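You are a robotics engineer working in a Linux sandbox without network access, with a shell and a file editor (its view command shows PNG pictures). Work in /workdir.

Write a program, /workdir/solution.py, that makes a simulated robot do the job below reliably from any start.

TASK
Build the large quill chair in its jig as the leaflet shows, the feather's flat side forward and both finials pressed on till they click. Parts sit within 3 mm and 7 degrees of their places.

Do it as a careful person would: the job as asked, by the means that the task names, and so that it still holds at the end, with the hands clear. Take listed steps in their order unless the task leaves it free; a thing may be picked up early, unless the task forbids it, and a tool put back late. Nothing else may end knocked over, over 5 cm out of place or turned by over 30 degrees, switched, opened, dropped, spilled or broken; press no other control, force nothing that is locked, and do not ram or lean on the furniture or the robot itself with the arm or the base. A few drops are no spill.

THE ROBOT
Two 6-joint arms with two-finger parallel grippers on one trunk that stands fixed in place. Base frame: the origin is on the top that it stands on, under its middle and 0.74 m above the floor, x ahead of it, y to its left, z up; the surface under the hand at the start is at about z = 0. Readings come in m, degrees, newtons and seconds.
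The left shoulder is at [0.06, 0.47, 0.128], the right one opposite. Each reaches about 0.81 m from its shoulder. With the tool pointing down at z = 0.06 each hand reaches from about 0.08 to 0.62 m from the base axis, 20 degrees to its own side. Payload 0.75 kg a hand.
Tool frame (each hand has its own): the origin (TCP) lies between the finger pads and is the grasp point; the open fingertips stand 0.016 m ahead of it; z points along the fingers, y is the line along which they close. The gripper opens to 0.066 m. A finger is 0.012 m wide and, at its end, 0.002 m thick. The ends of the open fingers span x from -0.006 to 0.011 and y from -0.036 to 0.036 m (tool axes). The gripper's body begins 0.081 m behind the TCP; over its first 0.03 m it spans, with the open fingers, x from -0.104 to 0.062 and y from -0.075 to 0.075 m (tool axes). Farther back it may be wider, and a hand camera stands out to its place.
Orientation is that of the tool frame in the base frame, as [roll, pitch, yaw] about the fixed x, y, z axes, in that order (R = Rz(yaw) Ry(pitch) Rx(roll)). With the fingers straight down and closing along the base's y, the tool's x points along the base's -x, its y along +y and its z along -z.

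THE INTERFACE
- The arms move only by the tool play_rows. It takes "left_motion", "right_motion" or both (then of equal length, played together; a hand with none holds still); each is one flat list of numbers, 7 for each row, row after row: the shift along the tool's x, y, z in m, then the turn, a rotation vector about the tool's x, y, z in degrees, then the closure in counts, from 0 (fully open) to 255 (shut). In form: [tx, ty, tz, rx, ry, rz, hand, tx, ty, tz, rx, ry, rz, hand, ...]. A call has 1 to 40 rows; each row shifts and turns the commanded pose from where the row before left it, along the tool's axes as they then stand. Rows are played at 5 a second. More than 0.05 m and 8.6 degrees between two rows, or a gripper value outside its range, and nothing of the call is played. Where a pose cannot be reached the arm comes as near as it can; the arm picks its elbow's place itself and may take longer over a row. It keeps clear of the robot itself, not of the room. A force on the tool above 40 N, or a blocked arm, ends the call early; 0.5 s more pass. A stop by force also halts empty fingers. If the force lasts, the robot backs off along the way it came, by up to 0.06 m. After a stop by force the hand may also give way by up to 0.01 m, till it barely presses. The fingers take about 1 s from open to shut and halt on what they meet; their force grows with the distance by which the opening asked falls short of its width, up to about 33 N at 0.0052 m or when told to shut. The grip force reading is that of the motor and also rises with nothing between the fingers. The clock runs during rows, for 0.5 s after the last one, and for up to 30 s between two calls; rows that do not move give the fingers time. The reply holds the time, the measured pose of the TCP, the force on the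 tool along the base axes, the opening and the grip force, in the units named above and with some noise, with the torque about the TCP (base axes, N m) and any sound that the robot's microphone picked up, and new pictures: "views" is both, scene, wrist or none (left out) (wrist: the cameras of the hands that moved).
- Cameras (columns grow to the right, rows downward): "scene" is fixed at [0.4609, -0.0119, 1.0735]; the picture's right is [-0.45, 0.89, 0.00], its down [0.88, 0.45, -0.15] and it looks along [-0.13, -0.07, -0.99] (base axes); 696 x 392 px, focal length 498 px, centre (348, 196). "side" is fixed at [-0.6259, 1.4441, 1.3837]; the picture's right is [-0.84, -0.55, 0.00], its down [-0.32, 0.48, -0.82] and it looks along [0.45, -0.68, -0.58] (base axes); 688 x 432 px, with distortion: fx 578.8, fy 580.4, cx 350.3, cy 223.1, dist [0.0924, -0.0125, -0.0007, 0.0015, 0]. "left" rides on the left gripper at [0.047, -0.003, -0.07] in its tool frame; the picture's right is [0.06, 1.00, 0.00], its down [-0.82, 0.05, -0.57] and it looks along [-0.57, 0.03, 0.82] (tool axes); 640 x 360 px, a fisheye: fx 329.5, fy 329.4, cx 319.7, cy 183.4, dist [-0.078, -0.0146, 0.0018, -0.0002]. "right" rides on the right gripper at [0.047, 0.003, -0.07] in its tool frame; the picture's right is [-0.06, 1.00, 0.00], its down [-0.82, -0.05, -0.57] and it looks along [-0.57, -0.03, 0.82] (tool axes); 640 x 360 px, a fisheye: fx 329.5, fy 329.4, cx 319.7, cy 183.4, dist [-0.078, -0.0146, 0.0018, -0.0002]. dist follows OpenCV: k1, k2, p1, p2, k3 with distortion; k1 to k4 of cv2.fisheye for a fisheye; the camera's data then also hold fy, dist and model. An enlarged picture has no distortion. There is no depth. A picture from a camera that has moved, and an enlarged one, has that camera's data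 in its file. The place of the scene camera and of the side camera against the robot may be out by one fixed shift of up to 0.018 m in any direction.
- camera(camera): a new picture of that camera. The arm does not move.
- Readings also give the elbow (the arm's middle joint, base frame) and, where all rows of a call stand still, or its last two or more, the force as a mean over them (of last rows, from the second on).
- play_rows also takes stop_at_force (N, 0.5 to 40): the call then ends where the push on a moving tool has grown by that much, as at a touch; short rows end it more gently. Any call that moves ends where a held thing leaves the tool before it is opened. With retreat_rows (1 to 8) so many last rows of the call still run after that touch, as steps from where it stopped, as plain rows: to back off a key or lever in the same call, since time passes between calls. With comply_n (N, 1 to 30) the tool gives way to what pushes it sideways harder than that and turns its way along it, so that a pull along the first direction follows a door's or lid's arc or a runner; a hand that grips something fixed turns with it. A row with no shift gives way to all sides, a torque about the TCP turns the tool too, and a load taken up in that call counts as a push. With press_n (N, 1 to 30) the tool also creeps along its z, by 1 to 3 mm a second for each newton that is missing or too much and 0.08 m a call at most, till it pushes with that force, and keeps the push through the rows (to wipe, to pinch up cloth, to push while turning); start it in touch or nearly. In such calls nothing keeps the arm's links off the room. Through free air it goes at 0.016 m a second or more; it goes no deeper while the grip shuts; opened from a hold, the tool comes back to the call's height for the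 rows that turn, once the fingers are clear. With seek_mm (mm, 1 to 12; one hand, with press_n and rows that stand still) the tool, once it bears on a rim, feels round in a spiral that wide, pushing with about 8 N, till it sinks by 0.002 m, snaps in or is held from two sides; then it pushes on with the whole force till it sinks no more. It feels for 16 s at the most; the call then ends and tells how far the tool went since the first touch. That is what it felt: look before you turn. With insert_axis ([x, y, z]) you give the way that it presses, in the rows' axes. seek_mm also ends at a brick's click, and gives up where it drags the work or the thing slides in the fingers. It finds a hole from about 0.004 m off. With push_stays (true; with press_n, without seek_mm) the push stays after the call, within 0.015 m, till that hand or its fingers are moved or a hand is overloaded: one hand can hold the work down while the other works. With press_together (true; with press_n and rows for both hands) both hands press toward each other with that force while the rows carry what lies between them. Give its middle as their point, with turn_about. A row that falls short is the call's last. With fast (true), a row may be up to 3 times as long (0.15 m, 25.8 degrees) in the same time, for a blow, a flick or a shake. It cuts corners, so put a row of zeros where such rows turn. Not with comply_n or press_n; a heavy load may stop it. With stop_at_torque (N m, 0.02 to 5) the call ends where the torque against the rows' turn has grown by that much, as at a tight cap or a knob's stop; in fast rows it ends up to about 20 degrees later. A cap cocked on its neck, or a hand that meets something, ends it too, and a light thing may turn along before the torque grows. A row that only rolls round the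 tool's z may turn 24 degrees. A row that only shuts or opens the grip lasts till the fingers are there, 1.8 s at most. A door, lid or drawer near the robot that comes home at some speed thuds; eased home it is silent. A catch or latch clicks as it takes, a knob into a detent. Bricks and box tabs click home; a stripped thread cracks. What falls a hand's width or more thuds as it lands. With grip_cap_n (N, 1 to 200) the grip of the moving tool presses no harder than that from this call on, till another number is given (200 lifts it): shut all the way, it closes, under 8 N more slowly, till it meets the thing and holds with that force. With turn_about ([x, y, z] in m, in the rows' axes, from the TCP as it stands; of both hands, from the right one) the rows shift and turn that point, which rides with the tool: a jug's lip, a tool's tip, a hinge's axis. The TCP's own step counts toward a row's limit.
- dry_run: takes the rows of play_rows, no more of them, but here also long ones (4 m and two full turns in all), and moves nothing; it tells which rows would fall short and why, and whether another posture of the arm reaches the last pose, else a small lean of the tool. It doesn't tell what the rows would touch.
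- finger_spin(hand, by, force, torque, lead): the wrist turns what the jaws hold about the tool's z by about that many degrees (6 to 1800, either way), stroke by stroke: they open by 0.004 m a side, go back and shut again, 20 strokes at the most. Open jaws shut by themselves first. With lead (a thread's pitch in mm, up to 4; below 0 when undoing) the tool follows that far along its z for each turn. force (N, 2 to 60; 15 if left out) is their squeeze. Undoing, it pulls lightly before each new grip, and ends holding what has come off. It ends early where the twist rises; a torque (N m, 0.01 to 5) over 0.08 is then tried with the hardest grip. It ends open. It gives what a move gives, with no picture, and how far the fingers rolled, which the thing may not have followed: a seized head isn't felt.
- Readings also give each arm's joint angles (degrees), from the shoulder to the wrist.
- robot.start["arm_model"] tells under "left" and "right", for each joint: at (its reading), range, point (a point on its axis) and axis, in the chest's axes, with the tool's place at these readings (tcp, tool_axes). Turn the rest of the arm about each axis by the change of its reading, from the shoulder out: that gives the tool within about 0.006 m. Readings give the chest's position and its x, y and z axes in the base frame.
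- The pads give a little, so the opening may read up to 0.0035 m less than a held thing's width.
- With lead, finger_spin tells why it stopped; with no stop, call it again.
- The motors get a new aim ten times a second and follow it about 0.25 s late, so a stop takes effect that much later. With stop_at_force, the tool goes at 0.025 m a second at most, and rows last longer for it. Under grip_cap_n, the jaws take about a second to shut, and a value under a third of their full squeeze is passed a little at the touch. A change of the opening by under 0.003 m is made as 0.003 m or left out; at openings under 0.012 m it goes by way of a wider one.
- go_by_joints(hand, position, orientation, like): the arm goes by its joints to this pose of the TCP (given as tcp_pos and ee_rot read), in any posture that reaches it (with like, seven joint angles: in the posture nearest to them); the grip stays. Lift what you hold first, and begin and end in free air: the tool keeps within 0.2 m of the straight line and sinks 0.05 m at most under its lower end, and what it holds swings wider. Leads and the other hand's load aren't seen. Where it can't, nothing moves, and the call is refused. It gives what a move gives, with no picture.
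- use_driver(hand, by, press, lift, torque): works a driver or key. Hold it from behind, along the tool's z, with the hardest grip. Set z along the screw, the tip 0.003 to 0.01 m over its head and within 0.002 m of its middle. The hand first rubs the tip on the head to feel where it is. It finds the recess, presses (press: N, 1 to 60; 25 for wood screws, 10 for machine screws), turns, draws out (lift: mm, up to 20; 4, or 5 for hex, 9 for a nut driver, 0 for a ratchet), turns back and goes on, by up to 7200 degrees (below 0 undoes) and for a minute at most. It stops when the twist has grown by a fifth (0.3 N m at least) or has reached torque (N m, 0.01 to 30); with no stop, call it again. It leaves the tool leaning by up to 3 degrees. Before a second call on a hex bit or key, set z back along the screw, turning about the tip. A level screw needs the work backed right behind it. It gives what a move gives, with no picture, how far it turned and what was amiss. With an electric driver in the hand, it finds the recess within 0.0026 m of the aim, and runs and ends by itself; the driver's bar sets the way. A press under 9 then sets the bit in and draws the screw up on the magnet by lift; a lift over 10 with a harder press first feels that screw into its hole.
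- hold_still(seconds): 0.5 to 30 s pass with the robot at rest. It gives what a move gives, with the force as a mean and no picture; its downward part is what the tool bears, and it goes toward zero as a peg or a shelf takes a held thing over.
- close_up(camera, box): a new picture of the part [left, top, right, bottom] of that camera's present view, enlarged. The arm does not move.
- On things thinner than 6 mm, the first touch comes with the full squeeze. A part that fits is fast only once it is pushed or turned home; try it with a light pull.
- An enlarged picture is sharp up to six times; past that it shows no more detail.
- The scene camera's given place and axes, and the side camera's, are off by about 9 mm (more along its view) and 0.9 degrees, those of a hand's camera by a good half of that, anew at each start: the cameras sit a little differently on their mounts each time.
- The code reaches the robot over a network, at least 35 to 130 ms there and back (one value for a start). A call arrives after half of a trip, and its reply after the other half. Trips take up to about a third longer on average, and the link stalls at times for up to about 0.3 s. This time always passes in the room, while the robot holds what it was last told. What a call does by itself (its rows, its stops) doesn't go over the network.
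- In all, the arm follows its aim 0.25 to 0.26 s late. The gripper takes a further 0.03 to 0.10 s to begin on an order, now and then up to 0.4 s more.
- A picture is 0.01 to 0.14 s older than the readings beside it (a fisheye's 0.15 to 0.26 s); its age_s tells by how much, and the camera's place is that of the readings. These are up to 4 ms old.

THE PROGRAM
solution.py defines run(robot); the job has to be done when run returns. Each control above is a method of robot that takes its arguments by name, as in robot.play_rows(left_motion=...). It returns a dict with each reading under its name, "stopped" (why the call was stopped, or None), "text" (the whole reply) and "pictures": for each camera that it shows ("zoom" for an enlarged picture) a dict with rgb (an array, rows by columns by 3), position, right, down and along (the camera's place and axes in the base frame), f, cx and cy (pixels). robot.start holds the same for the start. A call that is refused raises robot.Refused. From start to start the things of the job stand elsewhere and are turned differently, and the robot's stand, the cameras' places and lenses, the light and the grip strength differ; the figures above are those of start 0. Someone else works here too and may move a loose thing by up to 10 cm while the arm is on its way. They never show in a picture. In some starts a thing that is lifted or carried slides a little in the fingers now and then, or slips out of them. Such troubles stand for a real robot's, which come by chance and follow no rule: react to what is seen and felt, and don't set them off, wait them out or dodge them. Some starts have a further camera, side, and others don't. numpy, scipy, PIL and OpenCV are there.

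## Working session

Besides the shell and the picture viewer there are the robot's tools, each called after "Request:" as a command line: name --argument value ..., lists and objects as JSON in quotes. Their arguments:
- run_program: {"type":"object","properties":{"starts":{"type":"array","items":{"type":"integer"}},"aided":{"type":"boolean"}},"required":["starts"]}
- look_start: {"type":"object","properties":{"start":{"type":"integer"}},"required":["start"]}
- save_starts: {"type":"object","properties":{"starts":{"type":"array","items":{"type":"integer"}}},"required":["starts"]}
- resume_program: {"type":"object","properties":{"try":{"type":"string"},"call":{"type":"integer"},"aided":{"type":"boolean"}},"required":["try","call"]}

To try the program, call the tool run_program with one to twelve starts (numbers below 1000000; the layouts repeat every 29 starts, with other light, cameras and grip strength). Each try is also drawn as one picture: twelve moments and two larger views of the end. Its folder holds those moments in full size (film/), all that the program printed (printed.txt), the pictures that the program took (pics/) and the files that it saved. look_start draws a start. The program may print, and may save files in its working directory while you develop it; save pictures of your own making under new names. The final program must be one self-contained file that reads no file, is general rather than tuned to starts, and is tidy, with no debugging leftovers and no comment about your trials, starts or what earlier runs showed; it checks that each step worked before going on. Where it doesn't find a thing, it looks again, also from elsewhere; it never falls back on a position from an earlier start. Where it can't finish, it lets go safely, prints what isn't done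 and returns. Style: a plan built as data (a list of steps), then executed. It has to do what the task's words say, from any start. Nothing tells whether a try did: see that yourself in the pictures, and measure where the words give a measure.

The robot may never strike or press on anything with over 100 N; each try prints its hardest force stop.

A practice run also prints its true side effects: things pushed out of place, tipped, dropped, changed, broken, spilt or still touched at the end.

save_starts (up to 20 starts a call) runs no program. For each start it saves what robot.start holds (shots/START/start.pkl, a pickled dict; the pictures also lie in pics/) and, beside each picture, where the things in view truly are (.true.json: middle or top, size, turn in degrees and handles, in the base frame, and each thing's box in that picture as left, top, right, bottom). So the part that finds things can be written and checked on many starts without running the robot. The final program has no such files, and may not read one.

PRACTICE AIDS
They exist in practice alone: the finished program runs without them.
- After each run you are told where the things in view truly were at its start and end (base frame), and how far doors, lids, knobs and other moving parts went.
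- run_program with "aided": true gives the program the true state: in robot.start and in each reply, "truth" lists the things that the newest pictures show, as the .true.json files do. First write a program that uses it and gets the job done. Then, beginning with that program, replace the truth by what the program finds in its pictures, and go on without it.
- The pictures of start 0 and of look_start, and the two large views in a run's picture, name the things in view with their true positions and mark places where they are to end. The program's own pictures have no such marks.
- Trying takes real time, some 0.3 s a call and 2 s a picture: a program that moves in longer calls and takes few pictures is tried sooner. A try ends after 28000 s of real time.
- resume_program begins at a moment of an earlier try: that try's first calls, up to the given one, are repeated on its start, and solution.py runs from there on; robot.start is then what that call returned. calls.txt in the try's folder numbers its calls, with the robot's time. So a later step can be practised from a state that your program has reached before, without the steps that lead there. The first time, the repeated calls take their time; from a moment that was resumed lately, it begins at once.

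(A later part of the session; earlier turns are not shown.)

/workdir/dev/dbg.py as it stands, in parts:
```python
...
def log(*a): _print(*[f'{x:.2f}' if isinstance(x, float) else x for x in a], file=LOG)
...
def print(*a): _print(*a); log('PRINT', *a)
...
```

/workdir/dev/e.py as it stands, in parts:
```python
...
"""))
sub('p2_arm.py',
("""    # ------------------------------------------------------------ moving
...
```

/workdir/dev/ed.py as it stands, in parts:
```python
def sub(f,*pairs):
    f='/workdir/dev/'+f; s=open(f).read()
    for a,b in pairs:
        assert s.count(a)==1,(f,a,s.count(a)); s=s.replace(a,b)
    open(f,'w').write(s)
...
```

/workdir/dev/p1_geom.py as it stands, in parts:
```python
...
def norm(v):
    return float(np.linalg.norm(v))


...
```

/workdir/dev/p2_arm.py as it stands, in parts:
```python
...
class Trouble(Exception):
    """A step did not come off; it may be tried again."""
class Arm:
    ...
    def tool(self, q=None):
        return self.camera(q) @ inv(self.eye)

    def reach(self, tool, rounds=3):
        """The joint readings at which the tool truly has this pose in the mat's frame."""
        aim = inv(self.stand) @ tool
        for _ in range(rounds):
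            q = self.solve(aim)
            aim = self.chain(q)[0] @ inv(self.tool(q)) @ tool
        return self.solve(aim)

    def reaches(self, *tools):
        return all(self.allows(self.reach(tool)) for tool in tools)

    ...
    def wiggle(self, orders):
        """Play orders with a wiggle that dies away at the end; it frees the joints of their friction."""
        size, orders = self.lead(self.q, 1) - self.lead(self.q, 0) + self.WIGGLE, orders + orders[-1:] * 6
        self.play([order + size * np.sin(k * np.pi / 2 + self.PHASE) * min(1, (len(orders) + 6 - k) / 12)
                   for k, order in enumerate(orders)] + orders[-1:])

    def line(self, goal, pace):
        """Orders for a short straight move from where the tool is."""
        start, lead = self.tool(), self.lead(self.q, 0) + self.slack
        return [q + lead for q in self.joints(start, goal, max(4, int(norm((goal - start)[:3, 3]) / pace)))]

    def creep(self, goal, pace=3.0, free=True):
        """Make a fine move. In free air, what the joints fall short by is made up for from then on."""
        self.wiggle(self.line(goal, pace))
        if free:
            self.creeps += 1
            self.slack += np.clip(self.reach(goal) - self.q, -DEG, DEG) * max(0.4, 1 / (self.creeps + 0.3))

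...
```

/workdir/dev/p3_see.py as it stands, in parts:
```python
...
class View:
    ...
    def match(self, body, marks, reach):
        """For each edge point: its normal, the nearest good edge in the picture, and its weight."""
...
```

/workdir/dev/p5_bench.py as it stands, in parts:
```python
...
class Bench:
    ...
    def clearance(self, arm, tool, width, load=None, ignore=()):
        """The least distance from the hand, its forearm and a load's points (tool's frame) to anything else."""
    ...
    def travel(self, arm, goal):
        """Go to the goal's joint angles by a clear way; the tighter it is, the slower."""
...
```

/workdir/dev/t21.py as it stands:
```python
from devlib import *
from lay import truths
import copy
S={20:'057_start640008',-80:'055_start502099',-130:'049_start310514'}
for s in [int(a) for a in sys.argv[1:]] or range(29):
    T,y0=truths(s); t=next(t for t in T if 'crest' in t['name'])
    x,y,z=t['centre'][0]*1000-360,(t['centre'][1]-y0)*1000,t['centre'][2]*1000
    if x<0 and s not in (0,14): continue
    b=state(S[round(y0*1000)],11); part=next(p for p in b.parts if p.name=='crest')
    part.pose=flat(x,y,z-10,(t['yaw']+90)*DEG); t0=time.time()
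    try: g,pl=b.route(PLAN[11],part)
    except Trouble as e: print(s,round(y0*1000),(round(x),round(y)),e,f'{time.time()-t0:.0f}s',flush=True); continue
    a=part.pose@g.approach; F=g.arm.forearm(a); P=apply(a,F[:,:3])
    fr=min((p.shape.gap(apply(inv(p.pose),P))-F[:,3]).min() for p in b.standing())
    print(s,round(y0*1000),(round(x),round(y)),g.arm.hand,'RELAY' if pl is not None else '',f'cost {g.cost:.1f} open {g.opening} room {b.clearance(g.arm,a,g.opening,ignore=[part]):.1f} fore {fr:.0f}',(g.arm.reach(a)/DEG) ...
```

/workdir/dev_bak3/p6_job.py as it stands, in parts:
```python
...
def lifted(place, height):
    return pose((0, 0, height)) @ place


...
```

```bash
cd /workdir/dev; sed -n 346,680p p6_job.py; cat p7_plan.py
```

```text
                    found[arm].append(Bearing(tool, way, strain(arm.reach(tool)) + 20 / room))
        return found

    def steady(self, fitting):
        """Hold the chair down with the free hand, so that a hard push on a post cannot tip the seat."""
        step, arm = fitting.step, self.other(fitting.arm)
        top, bottom = fitting.tool(step.gates[0]), fitting.tool(step.home)
        bearing = min(clear_bearings(self.bearings(step)[arm], top, bottom, 22), default=None,
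                      key=lambda b: b.cost + 100 / hands_apart((b.tool, AJAR), (bottom, 35)))
        if not bearing:
            raise Trouble("there is no way to hold the chair down")
        name, spot, force = step.steadied
        before = apply(self.done[name].pose, spot)
        arm.grip(AJAR)
        self.travel(arm, arm.reach(bearing.way[0]))
        self.look(arm)
        tool, arm.steadies = pose(apply(self.done[name].pose, spot) - before) @ bearing.tool, True
        arm.settle(lifted(tool, 9), EDGE, 2, 3)
        arm.press(tool, EDGE, force)
        self.loosen(1.5, 1)
        miss = apply(arm.tool(), EDGE) - apply(tool, EDGE)
        if norm(miss[:2]) > 9 or not -7 < miss[2] < 6:
            raise Trouble(f"the {arm.hand} hand does not bear on the {name}")

    def stop_steadying(self):
        for arm in self.arms:
            if arm.steadies:
                arm.steadies = False
                arm.glide(lifted(arm.tool(), 18), pace=4, free=False)
                arm.glide(backed(arm.tool(), 90), pace=10)
                self.loosen(1.5, 1)

    def loosen(self, shift, turn):
        """Allow that the parts of the chair may have moved a little."""
        for part in self.done.values():
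            part.cov = part.cov + spread((shift, shift, shift / 6), turn)

    # ------------------------------------------------------------ after a mishap

    def off_mouth(self, step, arm):
        """How far the held part is beside, and how far above, the mouth of its place."""
        off = (arm.camera() @ arm.held.pose - self.seating(step, step.gates[0]))[:3, 3]
        return norm(off[:2]), off[2]

    def put_back(self, step, arm):
        """Return the held part to where it was taken from, or to a free place."""
        part = arm.held
        if part.name in RODS and lean_of(part.origin) < 20 * DEG:
            x, y, z = part.origin[:3, 3]
            top = next(box[1, 2] for box in self.mat.shape.boxes[1:3] if box[0, 1] * y > 0)
            Fitting(self, Step("rack", part.name, [("mat", x, y)], MIDDLE, [top], z), arm).run()
            part.mounted = False
            return
        for place in itertools.chain([part.origin], itertools.islice(self.free_places(part), 20)):
            for twin in part.twins(place):
                tool = twin @ inv(arm.eye @ part.pose)
                if arm.reaches(tool, lifted(tool, 20)) and self.clearance(arm, tool, arm.width + 9) > 0:
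                    return self.lay_down(arm, twin)
        raise Trouble(f"there is no place to lay the {part.name}")

    def set_down(self, step, arm):
        """Lower the held part onto the mat just as it hangs, or else as it hangs with the fingers down."""
        part, hold = arm.held, inv(arm.eye @ arm.held.pose)
        spots = [apply(place, part.middle) for place in itertools.islice(self.free_places(part), 0, 160, 4)]
        tools = [arm.tool()] + [pointing((0, 0, 0), -45 * DEG * arm.side, lean * DEG) for lean in (0, 25, -25)]
        for above, tool, spot in itertools.product((1, 6, 12), tools, spots):
            hanging = pose(r=(tool @ inv(hold))[:3, :3])
            points = apply(hanging, part.hull)
            place = pose((*(spot - points.mean(0))[:2], MAT + above - points[:, 2].min())) @ hanging
            if arm.reaches(place @ hold, lifted(place @ hold, 20)) and self.clearance(arm, place @ hold, arm.width + 9) > 0:
                self.travel(arm, arm.reach(lifted(place @ hold, 20)))
                arm.creep(place @ hold, free=False)
                return self.let_go(arm, place)
        raise Trouble(f"there is no place to set the {part.name} down")

    def release(self, step, arm):
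        """Open the fingers where they are."""
        arm.held.mounted = self.off_mouth(step, arm)[0] < 30
        self.let_go(arm, arm.camera() @ arm.held.pose)

    def open_up(self, step, arm):
        """Draw an empty hand back from what it is near."""
        if self.clearance(arm, arm.tool(), arm.width) < 12 or arm.closure == 255:
            arm.grip(min(66, arm.width + 12 * (arm.closure == 255)))
            self.back_off(arm)

    def draw_off(self, step, arm):
        """Lift the held part clear of its place; False if it is gone, threaded on or clicked home."""
        arm.play([arm.order] * 4)
        beside, above = self.off_mouth(step, arm)
        if arm.width < 3 or beside < 8 and above < -2 and (arm.snapped or not step.clicks):
            return False
        if beside < 20 and above < 10:
            arm.glide(lifted(arm.tool(), 16 - above), pace=4, free=False)
        return True

    def recover(self, step):
        """Leave both hands empty and clear."""
        for arm in [arm for arm in self.arms if not arm.steadies]:
            for remedy in (self.put_back, self.set_down, self.release, self.open_up):
                try:
                    due = bool(arm.held) != (remedy == self.open_up)
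                    if due and (remedy in (self.release, self.open_up) or self.draw_off(step, arm)):
                        remedy(step, arm)
                except Trouble as trouble:
                    print(f"{step.name}: {trouble}")
        self.stop_steadying()
        for arm in [arm for arm in self.arms if arm.adrift and not arm.held]:
            self.make_way(self.other(arm))
            arm.jump(self.rest_pose(arm))

    # ------------------------------------------------------------ checking and building

    def is_home(self, step, part):
        """Whether the part is believed to be in its place. Only a misfit near the limit is worth touching once
        a finial makes the chair top-heavy, or after several tries."""
        lenient = part.tries > ATTEMPTS / 2 or any(p.clicked for p in self.parts)
        shift, lean, turn = (2.8, 6, 6) if lenient else (2.3, 4, 3.5)
        off = inv(self.seating(step, step.home)) @ part.pose
        turned = abs(wrap(yaw_of(off), 2 * np.pi / part.turns)) if part.turns < 24 else 0
        unclicked = step.clicks and not part.clicked and off[2, 3] > 0.7
        return norm(off[:3, 3]) < shift and lean_of(off) < lean * DEG and turned < turn * DEG and not unclicked

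    def sits(self, step, part, near=None):
        """Look whether a mounted part is home: with the arm that is near it, or else from elsewhere.
        The feather's turn shows only from the side. A part that is not seen there counts as loose again."""
        self.loosen(0.3, (0.2, 0.2, 0.5))
        swivels = part.name == "feather"
        moves = from_twists(grid([0], [0], np.arange(-6, step.gates[0] - step.home + 3, 0.7), [0], [0],
                                 np.arange(-24, 25, 4) * DEG if swivels else [0]))
        for turn in (0, 15, -15) if swivels else (None, 40, -10) if near else (0, 40, -30):
            part.pose = self.seating(step, step.home)
            if turn is None:
                arm, views = near, self.look(near, [(part.centre(), part.radius)], [part])
            else:
                arm, views = self.view_closely(part, turn)
            part.pose = home = self.seating(step, step.home)
            starts = self.likely(arm, views[0], part, home @ moves @ inv(home), 1.5)
            share = self.measure(arm, views, part, starts, spread((0.3, 0.3, 2), (1.5, 1.5, 8 if swivels else 1.5)))
            if share > 0.45 and part.cov[5, 5] < (2 * DEG) ** 2:
                return self.is_home(step, part)
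        part.mounted, part.pose = False, None
        return False

    def review(self, plan):
        """Look the chair over from both sides; the steps whose parts have left their places are no longer done.
        A part is taken to be in place as long as a later one that rests on it, or shuts it in, is."""
        steps, evidence = [step for step in plan if step.name in self.done], collections.Counter()
        low, middle, high = apply(self.jig.pose, [(0, 0, 65), (20, 0, 125), (42, 0, 175)])
        for arm in self.arms if steps else ():
            self.loosen(0.6, 0.6)
            if self.gaze(arm, middle, 270, -15 * arm.side, 30):
                self.look(arm, [(low, 65), (high, 65)])
                for name, part in self.done.items():
                    evidence[name] += part.matched - 0.3 * part.seen
        kept, lost = [], []
        for step in reversed(steps):
            part = self.done[step.name]
            shut_in = any(later.onto == step.onto or step.name in [name for name, _, _ in later.onto] for later in kept)
            plain = part.name != "feather" and evidence[step.name] > -8 and self.is_home(step, part)
            if shut_in or plain or self.sits(step, part):
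                kept.append(step)
            else:
                lost.append(step)
                del self.done[step.name]
        self.losses += len(lost)
        if self.losses > 2:
            raise Trouble("the chair has come apart")
        return lost

    def perform(self, step, part):
        """Fetch a part, or take hold of it again on the chair, and fit it; True if it is then seen to be home."""
        if part.mounted and self.sits(step, part):
            return True
        grasp = self.regrip(step, part) if part.mounted else self.fetch(step, part)
        fitting = Fitting(self, step, grasp.arm, grasp.twin, grasp.short)
        if step.steadied:
            self.steady(fitting)
        fitting.run()
        self.stop_steadying()
        home = self.sits(step, part, grasp.arm)
        if not part.mounted:
            raise Trouble(f"the {part.name} is not seen in its place")
        return home

    def build(self, plan):
        """Do the first step that is not done, till none is left and the whole chair looks right."""
        while self.undone(plan) or self.review(plan):
            step = self.undone(plan)[0]
            alike = [s for s in plan if s.kind == step.kind]
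            part = [p for p in self.parts if p.name == step.kind][alike.index(step)]
            part.tries += 1
            if part.tries > ATTEMPTS:
                raise Trouble(f"the {step.name} could not be fitted")
            try:
                if self.perform(step, part):
                    self.done[step.name] = part
            except Trouble as trouble:
                print(f"{step.name}: {trouble}")
                part.mishaps += 1
                self.recover(step)
                self.review(plan)

    def undone(self, plan):
        return [step for step in plan if step.name not in self.done]

    def take_stock(self):
        """Look for the loose parts, and for the jig if no picture has shown it in the middle of the mat."""
        unseen = self.jig.cov
        self.survey()
        if self.jig.cov is unseen:
            self.jig.pose = None
            self.find(self.jig)
            self.jig.pose = min(self.jig.twins(self.jig.pose), key=lambda place: abs(yaw_of(place)))
        for part in self.parts:
            if part.pose is None:
                found = self.leaf_through(part, self.album)
                if found:
                    part.pose, part.cov = found[0], self.lying_doubt(part)


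class Fitting:
    """Threads a held part through its gates and brings it home. Heights are those of the step."""

    def __init__(self, builder, step, arm, twin=0, short=0):
        self.builder, self.step, self.arm, self.part = builder, step, arm, arm.held
        self.twin, self.bottom = twin, step.home + short
        self.now, self.tilt, self.aside = self.height(arm.camera()), 0, 0

    def place(self, height):
        return self.part.twins(self.builder.seating(self.step, height))[self.twin]

    def tool(self, height):
        return self.place(height) @ inv(self.arm.eye @ self.part.pose)

    def foot(self):
        return (self.arm.eye @ self.part.pose)[:3, 3]

    def height(self, camera):
        """The height of the part's highest hole or peg."""
        points = apply(camera @ self.part.pose, [(x, y, 0) for x, y in self.step.own])
        return points[:, 2].max() - self.place(0)[2, 3]

    def look(self, touching=True):
        radius = 18 if self.part.radius < 14 or self.part.name in RODS else 0.8 * self.part.radius
        spot = self.place(min(self.now, self.step.gates[0]))[:3, 3], radius
        views = self.builder.look(self.arm, [spot], touching=touching)
        self.builder.check_hold(self.arm, views)
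        if self.step.steadied and not touching:
            target = self.builder.done[self.step.onto[0][0]]
            self.builder.refine(self.arm, views, target, target.pose, spread((2, 2, 0.3), 1))
        self.now, self.tilt = self.height(views[0].pose), lean_of(views[0].pose @ self.part.pose)
        self.aside = norm((views[0].pose @ self.part.pose - self.place(0))[:2, 3])
        if self.tilt > 22 * DEG:
            raise Trouble(f"the {self.part.name} has turned in the fingers")

    def creep(self, height, free=False):
        self.arm.creep(self.tool(height), free=free)
        self.now = self.height(self.arm.camera())

    def press(self, height, force, keep=1.0, pace=1.5):
        self.arm.press(self.tool(height), self.foot(), force, keep, pace)
        self.now = self.height(self.arm.camera())

    def passes(self, gate):
        """Try to get through a gate: a loose sleeve by its own way down, a close fit under a light push."""
        loose = len(self.step.gates) > 1
        for force in (0, 0, 5) if loose else (3.5, 6) if self.step.clicks else (5, 7):
            if force:
                self.press(min(gate - 1.5, self.now), force)
            else:
                self.creep(min(gate, self.now) - 6)
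            if gate - self.bottom > 10 or self.step.clicks:
                self.look()
                if self.aside > 5:
                    return False
                if self.tilt > 4 * DEG:
                    break
            if self.now < gate - 3.2 or not loose and self.now > gate - 0.7:
                break
        return self.now < gate - 3.2

    def slides_home(self):
        while self.now > self.bottom + 20:
            before = self.now
            self.creep(before - 16)
            if self.now > before - 9:
                self.press(self.now, 6)
                self.look()
                if self.now > before - 6:
                    return False
        if self.bottom > self.step.home or not self.step.forces:
            self.creep(self.bottom + 2)
            return True
        for force in self.step.forces:
            self.press(max(self.bottom, self.now - 2) if self.step.clicks else self.bottom, force, 1.2 / force, 2.5)
            if not self.arm.snapped:
                self.look()
            if self.arm.snapped if self.step.clicks else self.now < self.bottom + 2.2:
                return True
            if self.tilt > 12 * DEG or self.now < self.bottom - 3:
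                return False
            if self.step.clicks and self.builder.clearance(self.arm, self.tool(self.bottom), self.arm.width) < -1:
                break
        return self.step.clicks

    def run(self):
        arm, gates = self.arm, self.step.gates
        arm.snapped, passed = False, sum(self.now < gate - 3.2 for gate in gates)
        if norm((arm.camera() @ self.part.pose - self.place(self.now))[:2, 3]) > 15:
            self.builder.travel(arm, arm.reach(self.tool(gates[0] + 24)))
            self.creep(gates[0] + 15, free=True)
            passed = 0
        elif not passed:
            self.creep(gates[0] + 9)
        for attempt in range(1, 13):
            for gate in gates[passed:]:
                if not passed:
                    self.look(touching=False)
                aside = 0.8 if self.part.name == "pad" else 1.3
                arm.settle(self.tool(min(self.now, gate + 5) if passed else gate + 5), self.foot(), aside, 2.5)
                self.now = self.height(arm.camera())
                if not self.passes(gate):
                    break
                passed += 1
            if passed == len(gates) and self.slides_home():
                self.part.mounted, self.part.clicked = True, self.part.clicked or arm.snapped
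                return self.builder.let_go(arm, self.place(self.step.home))
            passed = 0 if attempt % 3 == 0 else min(passed, len(gates) - 1)
            self.creep(max(self.now + 4, gates[passed] + 9))
        raise Trouble(f"the {self.part.name} does not go in")


# ---------------------------------------------------------------- the plan

# A step: the kind of part; the points of finished things that it goes on and its own matching points;
# the heights in those things' frames at which its underside meets them (gates) and is home; the forces
# with which it is pressed home, one after the other (none: it drops home); whether it has to click; and
# on what, where and how hard the other hand bears meanwhile.
Step = collections.namedtuple("Step", "name kind onto own gates home forces clicks steadied",
                              defaults=[(4, 8), False, None])
LEGS = ["rear right leg", "front right leg", "rear left leg", "front left leg"]
POSTS = ["left post", "right post"]
ON_LEGS, ON_POSTS = ([(name, 0, 0) for name in names] for names in (LEGS, POSTS))
MIDDLE, ENDS = [(0, 0)], [(0, 36), (0, -36)]
PLAN = [
    *[Step(name, "leg", [("jig", *hole)], MIDDLE, [26], 8) for name, hole in zip(LEGS, LEG_HOLES)],
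    Step("stretcher", "stretcher", ON_LEGS, LEG_HOLES, [87, 78.5], 35),
    Step("seat", "seat", ON_LEGS, LEG_HOLES, [87], 78),
    Step("pad", "pad", [("seat", 0, 0)], MIDDLE, [10], 4),
    *[Step(name, "post", [("seat", *hole)], MIDDLE, [10], 1) for name, hole in zip(POSTS, POST_HOLES)],
    Step("back rail", "rail", ON_POSTS, ENDS, [133, 113.5], 28),
    Step("feather", "feather", [("back rail", 0, 0)], MIDDLE, [9], 0, ()),
    Step("crest", "crest", ON_POSTS, ENDS, [133], 113),
    *[Step(name, "finial", [("crest", *end)], MIDDLE, [20], 12, (11, 13, 15, 18, 21), True, ("pad", (-14, 0, 18), 8))
      for name, end in zip(("first finial", "second finial"), ENDS)],
]
# The chair is looked over at the end of each stage: before the finials lock it, and when it is finished.
STAGES = [PLAN[:-2], PLAN]


def run(robot):
    builder = Builder(robot)
    try:
        builder.take_stock()
        for stage in STAGES:
            builder.build(stage)
    except Trouble as trouble:
        print(f"Stopped: {trouble}.")
    undone = [step.name for step in builder.undone(PLAN)]
    print("Not done: " + ", ".join(undone) + "." if undone else "The chair is built.")
    builder.park()
```

```bash
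cd /workdir/dev; cat dbg.py; cat build.sh; ls /workdir; ls /workdir/runs 2>/dev/null | tail -20
```

```text
# ======== development hook (not part of the final program)
import pickle, time, traceback, sys, os
np.set_printoptions(precision=1, suppress=True, linewidth=220)
LOG = open('log.txt', 'a', buffering=1)
class Proxy:
    def __init__(s, r, n=0): s.r, s.n, s.start, s.Refused, s.t, s.truth = r, n, r.start, r.Refused, 0, None
    def __getattr__(s, k):
        def f(**a):
            s.n += 1; o = getattr(s.r, k)(**a); s.t = o.get('t', s.t)
            snd = o.get('heard')
            if o.get('truth'): s.truth = o['truth']
            if 'reach' in o.get('text', ''): log('   !! TEXT', o['text'][:260])
            if snd or o.get('stopped'): log('   !!', o.get('stopped'), snd)
            return o
        return f
P = None; NPIC = [0]; KNOWN = set()
_print = print
def log(*a): _print(*[f'{x:.2f}' if isinstance(x, float) else x for x in a], file=LOG)
def tw(a, b): return to_twist(inv(a) @ b) * [1, 1, 1, 57.3, 57.3, 57.3]
def dump(b, arm, views, tag):
    NPIC[0] += 1; ims = [cv2.resize(draw(v, b.in_sight(v, arm)), (480, 480), interpolation=cv2.INTER_AREA) for v in views]
    cv2.putText(ims[0], f'{NPIC[0]} {tag}', (3, 15), 0, .5, (0, 255, 255), 1); cv2.imwrite(f'v{NPIC[0]:03d}.jpg', np.hstack(ims)); return f'v{NPIC[0]}'
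def hook(cls, name, after):
    f = getattr(cls, name)
    def g(*a, **k):
        t = time.process_time()
        try: r = f(*a, **k)
        except Trouble as e: log('   trouble in', name, e); raise
        after(r, time.process_time() - t, *a, **k); return r
    setattr(cls, name, g)
def _reg(r, t, b, arm, views, doubted=(), touching=False):
    u = [x for x in b.in_sight(views[0], arm) if x not in doubted and not x.rides]
    d = (views[0].pose @ inv(arm.eye))[:3, 3] - b.before[:3, 3]
    if len(arm.sights) > 6 or not r: log(f'  look#{P.n}', arm.hand[0], 'ok' if r else 'FAIL', 'T' * touching, f'{sum(x.matched for x in u):.0f}/{sum(x.seen for x in u)}', 'd', d, *[f'{x.name}:{x.share():.1f}' for x in u if x.seen > 25 and x.share() < .5], '' if r else dump(b, arm, views, 'fail'))
_r = Bench.register
def reg(b, arm, *a, **k): b.before = arm.tool(); return _r(b, arm, *a, **k)
Bench.register = reg; hook(Bench, 'register', _reg)
def true(part):
    T = P.truth['things'] if isinstance(P.truth, dict) else P.truth or []
    return ' '.join(f"TRUE {np.array(t['centre']) * 1000} {t.get('yaw')} {t.get('tilt')}" for t in T if part.name == 'feather' and part.name in t['name'])
def _meas(r, t, b, arm, views, part, starts, cov, reach=6):
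    who = sys._getframe(2).f_code.co_name
    if who == 'judge': return
    if who == 'refine': who = sys._getframe(3).f_code.co_name
    W = views[0].pose @ part.pose if part.rides else part.pose
    log('   meas', who, part.name, f'{r:.2f}/{part.seen}', 'd', tw(starts[0], part.pose), 'at', W[:3, 3], 'ax', W[:2, 2] * 57.3, f'yaw {yaw_of(W) / DEG:.1f}', dump(b, arm, views, who), true(part))
hook(Bench, 'measure', _meas)
def _fine(name):
    f0 = getattr(Arm, name)
    def g(arm, goal, *a, **k):
        p = (arm.eye @ arm.held.pose)[:3, 3] if arm.held else PAD; f = lambda: apply(arm.tool(), p) - apply(goal, p)
        b = f(); f0(arm, goal, *a, **k)
        log('    ' + name, a[1:2] or '', b, '->', f(), 'turn', turn_of(arm.tool()[:3, :3] @ goal[:3, :3].T) / DEG, f"Fz {arm.reply[arm.hand + '_wrist_force'][2]:.0f}")
    setattr(Arm, name, g)
_fine('creep'); _fine('press')
hook(Arm, 'grip', lambda r, t, arm, o, **k: log('    grip', o, 'width', arm.width))
def _choose(r, t, b, step, part):
    g, home = r[0], b.seating(step, step.home) if r[1] is None else r[1]
    if r[1] is not None: g = g._replace(twin=0); log(' RELAY')
    a, c = part.pose @ g.hold, part.twins(home)[g.twin] @ g.hold
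    hd = lambda T: f'head {np.arctan2(T[1, 1], T[0, 1]) / DEG - 90:.0f} lean {np.arcsin(-T[2, 0]) / DEG:.0f} q {(g.arm.solve(inv(g.arm.stand) @ T) / DEG).round()}'
    log(' choose', g.arm.hand, apply(g.hold, PAD), hd(a), '->', hd(c), 'short', g.short, 'cost', g.cost, 'opening', g.opening, f'{t:.0f}s')
hook(Builder, 'route', _choose)
hook(Builder, 'sits', lambda r, t, b, step, part, near=None: log('  sits', r, 'UNSEEN' if part.pose is None else tw(b.seating(step, step.home), part.pose), f'sd {part.cov[5, 5] ** .5 / DEG:.1f}'))
def _rev(r, t, b, plan):
    log('== 99 review', [s.name for s in r], 'call', P.n, 't', int(P.t), 'cpu', int(time.process_time()))
    for s in [s for s in plan if s.name in b.done]: p = b.done[s.name]; log('   ', s.name, tw(b.seating(s, s.home), p.pose), f'{p.matched:.0f}/{p.seen}', p.clicked)
    for a in b.arms: pass
hook(Builder, 'review', _rev)
for _n in ('put_back', 'set_down', 'release', 'open_up', 'regrip'): hook(Builder, _n, lambda r, t, *a, _n=_n: log('  did', _n))
hook(Builder, 'steady', lambda r, t, b, f: (lambda T: log(' steady', b.other(f.arm).hand, f'head {np.arctan2(T[1, 2], T[0, 2]) / DEG:.0f} lean {np.arccos(-T[2, 2]) / DEG:.0f} apart {hands_apart((T, 14), (f.tool(12), 35)):.0f} {t:.0f}s'))(b.other(f.arm).tool()))
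def print(*a): _print(*a); log('PRINT', *a)
def save(b, name):
    album, b.album, b.robot = b.album, [], None
    for a in b.arms: a.robot = None
    _K(open(f'state_{name}.pkl', 'wb')).dump((b, P.n, NPIC[0]))
    b.album, b.robot = album, P
    for a in b.arms: a.robot = P
class _K(pickle.Pickler):
    def persistent_id(s, o): return o.__name__ if isinstance(o, type) and o.__name__ in ('Builder', 'Arm', 'Part', 'Body', 'Shape', 'View', 'Step', 'Grasp') else None
class _U(pickle.Unpickler):
    def persistent_load(s, n): return globals()[n]
_perform = Builder.perform
def perform(b, step, part):
    k = PLAN.index(step)
    if part.tries == 1: part.tries = 0; save(b, k); part.tries = 1
    log(f'== {k} {step.name} call {P.n} t {P.t:.0f} cpu {time.process_time():.0f}')
    if k > LAST: raise SystemExit
    return _perform(b, step, part)
Builder.perform = perform
_run = run
def run(robot):
    global P
    P = Proxy(robot)
    try:
        if RESUME:
            b, P.n, NPIC[0] = _U(open(RESUME, 'rb')).load(); b.robot = P
            for a in b.arms: a.robot = P; a.steadies = a.adrift = False
            for p in b.parts: p.handles = KINDS[p.name][2]
            for p in b.parts: p.tries, p.colour = 0, KINDS[p.name][1]
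            b.losses = 0
            Builder.take_stock = lambda s: None; Builder.__init__ = lambda s, r: s.__dict__.update(b.__dict__)
        _run(P)
    except SystemExit: pass
    except Exception: log(traceback.format_exc()); print(traceback.format_exc()[-300:])
    log('end call', P.n, 't', P.t, 'cpu', time.process_time())
#!/bin/bash
# build.sh LAST [RUN STEP]
cd /workdir/dev; R=None; [ -n "$2" ] && R="'/workdir/runs/$2/state_$3.pkl'" && grep "^== $3 " ../runs/$2/log.txt
(cat p[1-9]*.py; echo; echo "LAST, RESUME = $1, $R"; cat draw.py dbg.py) > ../solution.py; python -m py_compile ../solution.py
__pycache__
dev
dev_bak1
dev_bak2
dev_bak3
dev_bak4
dev_bak5
dev_bak6
dev_bak7
pics
runs
shots
solution.py
start0
tab.py
tab.txt
049_start278580
049_start310514
049_start342446
050_start374377
050_start406307
050_start438238
050_start470168
051_start406307
052_start406307
053_start406307
054_start406307
055_start502099
055_start534029
055_start565960
055_start597891
056_start7
057_start629821
057_start640008
057_start688041
057_start700048
```

```bash
cd /workdir/runs; grep -n "^== 11" -A40 057_start640008/log.txt | cut -c1-200 | head -70
```

```text
342:== 11 crest call 408 t 827 cpu 193
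343-    grip 66 width 66.00
344-  look#413 r ok  648/768 d [ 0.3 -0.3  0.3] jig:0.4 
345-   meas inspect crest 0.87/308 d [ 0.5  0.4 -0.8  0.6  0.   0.2] at [126.3 -33.4   9.4] ax [-0.5 -1. ] yaw 34.6 v81 
346-   meas inspect crest 0.86/305 d [-0.1 -0.   0.1 -0.   0.1 -0. ] at [126.3 -33.4   9.4] ax [-0.4 -1. ] yaw 34.6 v82 
347- choose left [ 0.   1.5 11.2] head -55 lean 19 q [-50.  56.  39.  -1.  65.   6.] -> head -89 lean 20 q [-53.  29.  50. -12.  85.  35.] short 0.00 cost 8.79 opening 27 10s
348-    grip 27 width 26.90
349-  look#418 l ok  240/259 d [ 0.6  0.2 -0. ] 
350-   meas grab crest 0.86/417 d [-0.5 -0.6  0.4 -0.9  0.8 -0.4] at [126.3 -34.2   9.8] ax [-0.3  0.3] yaw 34.2 v83 
351-    creep  [-9.2  6.6 18.3] -> [10.4  2.6 16.6] turn [-1.5 -1.   0.8] Fz 8
352-    creep  [10.4  2.6 32.1] -> [17.9  7.2 28.8] turn [-2.1 -1.7  1.6] Fz 15
353-    creep  [17.9  7.2 28.8] -> [25.9 14.  25.5] turn [-2.1 -1.7  2.6] Fz 18
354-    creep  [25.9 14.  25.5] -> [30.3 21.4 21. ] turn [-1.6 -1.3  3.4] Fz 18
355-    creep  [30.3 21.4 21. ] -> [24.  21.2 -1.1] turn [ 0.8 -1.1  2.3] Fz 14
356-    grip 0 width 0.00
357-PRINT crest: the fingers close to 0 mm on the crest
358-    grip 12.00 width 11.10
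359-    creep  [ 10.6  -6.3 -32.7] -> [ -8.6   1.8 -32. ] turn [ 2.1  2.  -0. ] Fz 1
360-  did open_up
361-  did open_up
362-    grip 66 width 65.70
363-  look#432 l ok  1795/4264 d [ 0.9 -0.5 -0.4] jig:0.3 leg:0.2 leg:0.4 post:0.1 post:0.1 feather:0.1 stretcher:0.3 seat:0.2 rail:0.2 crest:0.3 
364-  look#437 r ok  1967/4496 d [ 0.1  0.1 -0.2] jig:0.4 leg:0.1 leg:0.4 post:0.1 post:0.1 feather:0.1 stretcher:0.3 seat:0.3 pad:0.3 rail:0.2 crest:0.4 
365-  look#441 l ok  1053/2441 d [ 1.2 -0.1 -0.2] post:0.1 post:0.1 seat:0.4 pad:0.5 rail:0.1 crest:0.2 
366-   meas sits feather 0.19/148 d [ 0.   0.  -5.7 -0.4  0.5 -9.6] at [  6.7   0.7 119. ] ax [0.5 0.4] yaw -8.7 v84 
367-  look#444 l ok  976/2325 d [ 1.  -0.2 -0.3] post:0.2 post:0.0 seat:0.3 pad:0.0 rail:0.3 crest:0.4 
368-   meas sits feather 0.33/162 d [  0.    0.   -3.8  -1.5   0.1 -27. ] at [  6.7   0.7 120.9] ax [0.4 1.4] yaw -26.0 v85 
369-  look#447 l FAIL  1009/2477 d [ 1.  -0.2 -0.3] post:0.1 post:0.1 seat:0.4 pad:0.1 rail:0.1 crest:0.2 v86
370-  look#449 l ok  1011/2472 d [ 1.4 -0.6  0.2] post:0.1 post:0.0 seat:0.3 pad:0.2 rail:0.1 crest:0.2 
371-   meas sits feather 0.09/166 d [-0.   0.  -0.1  0.  -0.1  2. ] at [  6.7   0.7 124.6] ax [-0.1 -0. ] yaw 3.0 v87 
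372-  sits False UNSEEN sd 0.8
373-  look#452 l FAIL  810/2322 d [ 1.  -0.3 -0.3] leg:0.0 post:0.1 post:0.1 stretcher:0.1 seat:0.2 pad:0.3 crest:0.2 v88
374-  look#454 l FAIL  819/2339 d [ 0.9 -0.  -0.4] leg:0.1 post:0.1 post:0.1 stretcher:0.1 seat:0.2 pad:0.2 crest:0.2 v89
375-   meas sits rail 0.48/363 d [ 0.1  0.  30.1  0.  -0.8 -0.7] at [  7.    0.6 155. ] ax [-0.8 -0.1] yaw 0.1 v90 
376-  sits False [ 0.1  0.  30.1  0.  -0.8 -0.7] sd 0.4
377-  look#458 r ok  1096/2560 d [0.1 0.3 0.1] jig:0.2 leg:0.1 post:0.1 stretcher:0.3 seat:0.2 pad:0.3 rail:0.1 crest:0.3 
378-   meas sits post 0.17/251 d [-0.   0.1 -4.  -0.   0.4  0. ] at [  7.7 -35.2  92.8] ax [0.4 0. ] yaw 1.3 v91 
379-  look#461 r ok  1061/2244 d [ 0.1  0.1 -0.3] jig:0.2 post:0.1 seat:0.1 pad:0.3 rail:0.1 crest:0.3 
380-   meas sits post 0.20/250 d [ 0.  -0.  -3.6 -0.5 -0.4  0. ] at [  7.8 -35.4  93.2] ax [-0.4  0.5] yaw 1.3 v92 
381-  look#464 r ok  1253/2589 d [ 0.3 -0.3 -0.1] jig:0.1 leg:0.4 leg:0.3 post:0.1 stretcher:0.3 seat:0.3 rail:0.2 crest:0.3 
382-   meas sits post 0.16/237 d [-0.1 -0.  -6.6  0.2 -0.7  0. ] at [  7.6 -35.3  90.2] ax [-0.7 -0.2] yaw 1.3 v93 
```

```bash
cd /workdir/dev; cp -r /workdir/dev /workdir/dev_bak8; python - <<'E'
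from ed import sub
sub('p2_arm.py', ('''        """Make a fine move. In free air, what the joints fall short by is made up for from then on."""
        self.wiggle(self.line(goal, pace))
        if free:
''', '''        """Make a fine move. In free air, what the joints fall short by is made up for from then on;
        if that is more than friction explains, something is in the way and the arm goes back."""
        start = self.tool()
        self.wiggle(self.line(goal, pace))
        if free and norm((goal - self.tool())[:3, 3]) > (13 if self.creeps < 2 else 9):
            self.wiggle(self.line(start, pace))
            raise Trouble(f"something holds up the {self.hand} arm")
        if free:
'''))
sub('p6_job.py', ('''            if arm.reaches(place @ hold, lifted(place @ hold, 20)) and self.clearance(arm, place @ hold, arm.width + 9) > 0:
                self.travel(arm, arm.reach(lifted(place @ hold, 20)))
                arm.creep(place @ hold, free=False)
''', '''            low = place @ hold
            if arm.reaches(low, lifted(low, 20)) and self.clearance(arm, low, arm.width + 9) > 0:
                self.travel(arm, arm.reach(lifted(low, 20)))
                arm.creep(low, free=False)
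'''))
E
awk 'length>120 {print FILENAME": "FNR}' p[1-7]*.py; python lint.py; grep -n "clearance(" dbg.py devlib.py t11.py t21.py draw.py; cat t11.py
```

```text
unused arg put_back step
unused arg set_down step
unused arg open_up step
unused attrs {'__doc__'}
t21.py:15:    print(s,round(y0*1000),(round(x),round(y)),g.arm.hand,'RELAY' if pl is not None else '',f'cost {g.cost:.1f} open {g.opening} room {b.clearance(g.arm,a,g.opening,ignore=[part]):.1f} fore {fr:.0f}',(g.arm.reach(a)/DEG).round(),f'{time.time()-t0:.0f}s',flush=True)
from devlib import *
for run,k in (('050_start374377',13),('050_start374377',12),('050_start406307',12),('049_start246650',12),('049_start246650',13),('049_start310514',12),('050_start438238',12),('050_start438238',13),('044_start87015',12),('044_start116026',12)):
    try: b=state(run,k)
    except Exception as e: print(run,k,e); continue
    step=PLAN[k]; part=[p for p in b.parts if p.name=='finial'][k-12]
    if part.pose is None: print('nopose'); continue
    t=time.time(); B=b.bearings(step); print(run,k,[len(v) for v in B.values()],f'{time.time()-t:.1f}s',part.centre())
    t=time.time()
    try: g,pl=b.route(step,part)
    except Trouble as e: print(e); continue
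    home=b.seating(step,step.home); c=part.twins(home)[g.twin]@g.hold
    print('  ',g.arm.hand,f'cost {g.cost:.1f}',None if pl is None else pl[:3,3],f'head {np.arctan2(c[1,2],c[0,2])/DEG:.0f} lean {np.arccos(-c[2,2])/DEG:.0f}',f'{time.time()-t:.1f}s')
```

```bash
cd /workdir/runs; python - <<'E'
import re,glob,numpy as np
# sequence statistics of creeps: misses after the 1st, 2nd, 3rd ... consecutive creep
rows=[]
for f in sorted(glob.glob('04[5-9]_*/log.txt')+glob.glob('05*/log.txt')):
    L=open(f).read().split('\n'); step=''
    for i,l in enumerate(L):
        if l.startswith('=='): step=l
        m=re.match(r'\s+creep\s+\[(.*?)\] -> \[(.*?)\]',l)
        if m:
            a=np.array(m[1].split(),float); b=np.array(m[2].split(),float)
            if np.linalg.norm(b)>8: rows.append((f[:18],step[:22],a,b,L[i-1][:40].strip(),L[i+1][:40].strip()))
for r in rows:
    if 'grip' in r[4] and r[2][2]<-8: continue
    print(r)
E
```

```text
('047_start118953/lo', '== 9 back rail call 31', array([-0.6,  0.4, 15.7]), array([-0.6,  0.7,  9.2]), 'creep  [-0.7  0.5 15.6] -> [-0.6  0.', 'press (6,) [-0.6  0.7 -0.6] -> [ 0.8')
('047_start182797/lo', '== 13 second finial ca', array([-2.5, -3.2, 22.4]), array([ 0.8, -5.2, 21.3]), 'look#462 l ok  449/972 d [-0.6 -0.5  0', 'creep  [ 0.8 -5.2 21.3] -> [ 1.7 -4.')
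('047_start182797/lo', '== 13 second finial ca', array([ 0.8, -5.2, 21.3]), array([ 1.7, -4.1, 20.9]), 'creep  [-2.5 -3.2 22.4] -> [ 0.8 -5.', 'creep  [ 1.7 -4.1 20.9] -> [ 2.4 -3.')
('047_start182797/lo', '== 13 second finial ca', array([ 1.7, -4.1, 20.9]), array([ 2.4, -3.5, 20. ]), 'creep  [ 0.8 -5.2 21.3] -> [ 1.7 -4.', 'creep  [ 2.4 -3.5 20. ] -> [ 3.3 -2.')
('047_start182797/lo', '== 13 second finial ca', array([ 2.4, -3.5, 20. ]), array([ 3.3, -2.1, 19.8]), 'creep  [ 1.7 -4.1 20.9] -> [ 2.4 -3.', '!! stopped in row 23 (left hand): the')
('047_start182797/lo', '== 13 second finial ca', array([-1.6, -2.1, 19.2]), array([-1.5, -4.4, 16.9]), 'look#515 l FAIL  298/962 d [-0.2  0.1', 'creep  [-1.5 -4.4 16.9] -> [-1.5 -5.')
('047_start182797/lo', '== 13 second finial ca', array([-1.5, -4.4, 16.9]), array([-1.5, -5.6, 15.5]), 'creep  [-1.6 -2.1 19.2] -> [-1.5 -4.', 'creep  [-1.5 -5.6 15.5] -> [-0.3 -4.')
('047_start182797/lo', '== 13 second finial ca', array([-1.5, -5.6, 15.5]), array([-0.3, -4.7, 14.8]), 'creep  [-1.5 -4.4 16.9] -> [-1.5 -5.', 'creep  [-0.3 -4.7 14.8] -> [ 0.4 -3.')
('047_start182797/lo', '== 13 second finial ca', array([-0.3, -4.7, 14.8]), array([ 0.4, -3.9, 13.9]), 'creep  [-1.5 -5.6 15.5] -> [-0.3 -4.', '!! stopped in row 27 (left hand): the')
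('049_start310514/lo', '== 0 rear right leg ca', array([-0.4,  1.4,  1.7]), array([ 0.9,  2. , -8.7]), 'meas grab leg 0.83/298 d [ 0.5  0.1 -', 'look#57 l ok  736/861 d [-0.3 -1.   2.')
('049_start310514/lo', '== 0 rear right leg ca', array([-0.4,  1.6,  3.2]), array([ 0.4, -1.3, 11.1]), 'meas check_hold leg 0.84/391 d [-0.3', 'creep  [ 0.4 -1.3 11.1] -> [ 0.6 -0.')
('049_start310514/lo', '== 0 rear right leg ca', array([ 1.4, -2.4,  9.1]), array([ 0.6, -1.1,  8.5]), 'meas check_hold leg 0.82/399 d [-0.', 'creep  [ 0.6 -1.1  8.5] -> [1.7 0.5')
('049_start310514/lo', '== 0 rear right leg ca', array([1.7, 0.5, 1. ]), array([ 0.8, -1.2, 10.8]), 'creep  [ 0.6 -1.1  8.5] -> [1.7 0.5', 'creep  [ 0.8 -1.2 10.8] -> [ 0.8 -0.')
('050_start406307/lo', '== 12 first finial cal', array([-8.4, -6.2, 18. ]), array([ 5. , -6.9,  1.2]), 'meas grab finial 0.92/205 d [-0.3 -0.', 'creep  [ 5.  -6.9 16.7] -> [ 3.  -1.')
('050_start406307/lo', '== 12 first finial cal', array([ 5.6,  2.8, 16.4]), array([5.4, 6.7, 7.5]), 'meas check_hold finial 0.88/60 d [ 0.', 'creep  [ 5.4  6.7 16.5] -> [3.7 8.7')
('050_start406307/lo', '== 12 first finial cal', array([ 5.4,  6.7, 16.5]), array([3.7, 8.7, 5.7]), 'creep  [ 5.6  2.8 16.4] -> [5.4 6.7', 'grip 22.10 width 21.40')
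('050_start406307/lo', '== 12 first finial cal', array([ 0.8, 16.8, 27.3]), array([17.4,  9.1, 16.2]), 'meas grab finial 0.90/122 d [-0.5 -0.', 'creep  [17.4  9.1 31.7] -> [13.2 16.')
('050_start406307/lo', '== 12 first finial cal', array([17.4,  9.1, 31.7]), array([13.2, 16.3, 12.6]), 'creep  [ 0.8 16.8 27.3] -> [17.4  9.', 'creep  [13.2 16.3 12.6] -> [10.9 15.')
('050_start406307/lo', '== 12 first finial cal', array([13.2, 16.3, 12.6]), array([10.9, 15.3, 10.7]), 'creep  [17.4  9.1 31.7] -> [13.2 16.', 'creep  [10.9 15.3 10.7] -> [10.1 14.')
('050_start406307/lo', '== 12 first finial cal', array([10.9, 15.3, 10.7]), array([10.1, 14. ,  9.5]), 'creep  [13.2 16.3 12.6] -> [10.9 15.', 'creep  [10.1 14.   9.5] -> [ 8.3 12.')
('050_start406307/lo', '== 12 first finial cal', array([10.1, 14. ,  9.5]), array([ 8.3, 12.7,  8.5]), 'creep  [10.9 15.3 10.7] -> [10.1 14.', 'grip 0 width 0.00')
('050_start406307/lo', '== 12 first finial cal', array([-2.1, 12.4, 27.3]), array([12.1, 11.8, 12.1]), 'meas grab finial 0.79/145 d [ 0.1 -0.', 'creep  [12.1 11.8 27.6] -> [ 9.5 11.')
('050_start406307/lo', '== 12 first finial cal', array([12.1, 11.8, 27.6]), array([ 9.5, 11.2, 11.1]), 'creep  [-2.1 12.4 27.3] -> [12.1 11.', 'creep  [ 9.5 11.2 11.1] -> [ 6.2 10.')
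('050_start406307/lo', '== 12 first finial cal', array([ 9.5, 11.2, 11.1]), array([ 6.2, 10.1,  6.8]), 'creep  [12.1 11.8 27.6] -> [ 9.5 11.', 'creep  [ 6.2 10.1  6.8] -> [4.3 8.')
('050_start406307/lo', '== 12 first finial cal', array([ 6.2, 10.1,  6.8]), array([4.3, 8. , 5.2]), 'creep  [ 9.5 11.2 11.1] -> [ 6.2 10.', 'creep  [4.3 8.  5.2] -> [2.8 6.2 3.3')
('050_start406307/lo', '== 12 first finial cal', array([11.2, 10.3, 21.9]), array([ 9. , 12.7, 12.4]), 'meas check_hold finial 0.75/35 d [-0.', 'creep  [ 9.  12.7 21.4] -> [ 5.9 10.')
('050_start406307/lo', '== 12 first finial cal', array([ 9. , 12.7, 21.4]), array([ 5.9, 10.4,  7.7]), 'creep  [11.2 10.3 21.9] -> [ 9.  12.', 'grip 35.10 width 35.00')
('050_start406307/lo', '== 12 first finial cal', array([-1.3,  8.3, 26.7]), array([ 8.6,  9.4, 10.5]), 'meas grab finial 0.76/217 d [ 0.4  0.', 'creep  [ 8.6  9.4 26. ] -> [ 4.2 10.')
('050_start406307/lo', '== 12 first finial cal', array([ 8.6,  9.4, 26. ]), array([ 4.2, 10.1,  7. ]), 'creep  [-1.3  8.3 26.7] -> [ 8.6  9.', 'creep  [ 4.2 10.1  7. ] -> [2.  5.5')
('050_start406307/lo', '== 12 first finial cal', array([40.2,  9.2, 42.5]), array([40.4, 13. , 31.5]), 'meas check_hold finial 0.89/60 d [-0.', 'creep  [40.4 13.  40.5] -> [32.2 15.')
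('050_start406307/lo', '== 12 first finial cal', array([40.4, 13. , 40.5]), array([32.2, 15.6, 27. ]), 'creep  [40.2  9.2 42.5] -> [40.4 13.', 'grip 35.10 width 35.00')
('050_start406307/lo', '== 12 first finial cal', array([27.8, 20.1, 47.6]), array([37.5, 12.3, 30. ]), 'meas grab finial 0.88/45 d [-0.6 -0.7', 'creep  [37.5 12.3 45.5] -> [29.8 18.')
('050_start406307/lo', '== 12 first finial cal', array([37.5, 12.3, 45.5]), array([29.8, 18.3, 29.7]), 'creep  [27.8 20.1 47.6] -> [37.5 12.', 'creep  [29.8 18.3 29.7] -> [27.  17.')
('050_start406307/lo', '== 12 first finial cal', array([29.8, 18.3, 29.7]), array([27. , 17.1, 25.3]), 'creep  [37.5 12.3 45.5] -> [29.8 18.', 'creep  [27.  17.1 25.3] -> [23.1 20.')
('050_start406307/lo', '== 12 first finial cal', array([27. , 17.1, 25.3]), array([23.1, 20. , 23.9]), 'creep  [29.8 18.3 29.7] -> [27.  17.', 'creep  [23.1 20.  23.9] -> [19.1 19.')
('050_start406307/lo', '== 12 first finial cal', array([23.1, 20. , 23.9]), array([19.1, 19.5, 21.1]), 'creep  [27.  17.1 25.3] -> [23.1 20.', 'grip 0 width 0.00')
('050_start406307/lo', '== 12 first finial cal', array([20. , 34.2, 49.5]), array([31.4, 19. , 28.8]), 'meas grab finial 0.88/94 d [ 0.6 -0.7', 'creep  [31.4 19.  44.3] -> [25.8 23.')
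('050_start406307/lo', '== 12 first finial cal', array([31.4, 19. , 44.3]), array([25.8, 23.7, 35.3]), 'creep  [20.  34.2 49.5] -> [31.4 19.', 'creep  [25.8 23.7 35.3] -> [20.3 25.')
('050_start406307/lo', '== 12 first finial cal', array([25.8, 23.7, 35.3]), array([20.3, 25.6, 30.1]), 'creep  [31.4 19.  44.3] -> [25.8 23.', 'creep  [20.3 25.6 30.1] -> [19.  24.')
('050_start406307/lo', '== 12 first finial cal', array([20.3, 25.6, 30.1]), array([19. , 24.7, 26.4]), 'creep  [25.8 23.7 35.3] -> [20.3 25.', 'creep  [19.  24.7 26.4] -> [14.9 26.')
('050_start406307/lo', '== 12 first finial cal', array([19. , 24.7, 26.4]), array([14.9, 26.2, 23.4]), 'creep  [20.3 25.6 30.1] -> [19.  24.', 'grip 0 width 0.00')
('050_start406307/lo', '== 12 first finial cal', array([13.4, 34.1, 49.4]), array([25.1, 23.2, 30.8]), 'meas grab finial 0.88/119 d [-0.1 -0.', 'creep  [25.1 23.2 46.3] -> [19.4 25.')
('050_start406307/lo', '== 12 first finial cal', array([25.1, 23.2, 46.3]), array([19.4, 25.8, 32.5]), 'creep  [13.4 34.1 49.4] -> [25.1 23.', 'creep  [19.4 25.8 32.5] -> [16.2 26.')
('050_start406307/lo', '== 12 first finial cal', array([19.4, 25.8, 32.5]), array([16.2, 26.8, 27.6]), 'creep  [25.1 23.2 46.3] -> [19.4 25.', 'creep  [16.2 26.8 27.6] -> [11.2 28.')
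('050_start406307/lo', '== 12 first finial cal', array([16.2, 26.8, 27.6]), array([11.2, 28.1, 23.9]), 'creep  [19.4 25.8 32.5] -> [16.2 26.', 'creep  [11.2 28.1 23.9] -> [11.6 25.')
('050_start406307/lo', '== 12 first finial cal', array([11.2, 28.1, 23.9]), array([11.6, 25.2, 21.1]), 'creep  [16.2 26.8 27.6] -> [11.2 28.', 'grip 0 width 0.00')
('055_start502099/lo', '== 11 crest call 395 t', array([ 0.6, -0.5, 17.9]), array([ 5.5,  1.8, 12.6]), 'creep  [-5.9  3.4 18. ] -> [ 0.6 -0.', 'creep  [ 5.5  1.8 12.6] -> [ 5.1 -0.')
('055_start502099/lo', '== 11 crest call 395 t', array([ 5.5,  1.8, 12.6]), array([ 5.1, -0.8, 11.8]), 'creep  [ 0.6 -0.5 17.9] -> [ 5.5  1.', 'creep  [ 5.1 -0.8 11.8] -> [ 5.3  1.')
('055_start502099/lo', '== 11 crest call 395 t', array([ 5.1, -0.8, 11.8]), array([ 5.3,  1.1, 10.9]), 'creep  [ 5.5  1.8 12.6] -> [ 5.1 -0.', 'creep  [ 5.3  1.1 10.9] -> [ 5.  -0.')
('055_start502099/lo', '== 11 crest call 395 t', array([ 5.3,  1.1, 10.9]), array([ 5. , -0.2, 10.8]), 'creep  [ 5.1 -0.8 11.8] -> [ 5.3  1.', 'grip 0 width 8.70')
('057_start640008/lo', '== 11 crest call 408 t', array([-9.2,  6.6, 18.3]), array([10.4,  2.6, 16.6]), 'meas grab crest 0.86/417 d [-0.5 -0.6', 'creep  [10.4  2.6 32.1] -> [17.9  7.')
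('057_start640008/lo', '== 11 crest call 408 t', array([10.4,  2.6, 32.1]), array([17.9,  7.2, 28.8]), 'creep  [-9.2  6.6 18.3] -> [10.4  2.', 'creep  [17.9  7.2 28.8] -> [25.9 14.')
('057_start640008/lo', '== 11 crest call 408 t', array([17.9,  7.2, 28.8]), array([25.9, 14. , 25.5]), 'creep  [10.4  2.6 32.1] -> [17.9  7.', 'creep  [25.9 14.  25.5] -> [30.3 21.')
('057_start640008/lo', '== 11 crest call 408 t', array([25.9, 14. , 25.5]), array([30.3, 21.4, 21. ]), 'creep  [17.9  7.2 28.8] -> [25.9 14.', 'creep  [30.3 21.4 21. ] -> [24.  21.')
('057_start640008/lo', '== 11 crest call 408 t', array([30.3, 21.4, 21. ]), array([24. , 21.2, -1.1]), 'creep  [25.9 14.  25.5] -> [30.3 21.', 'grip 0 width 0.00')
```

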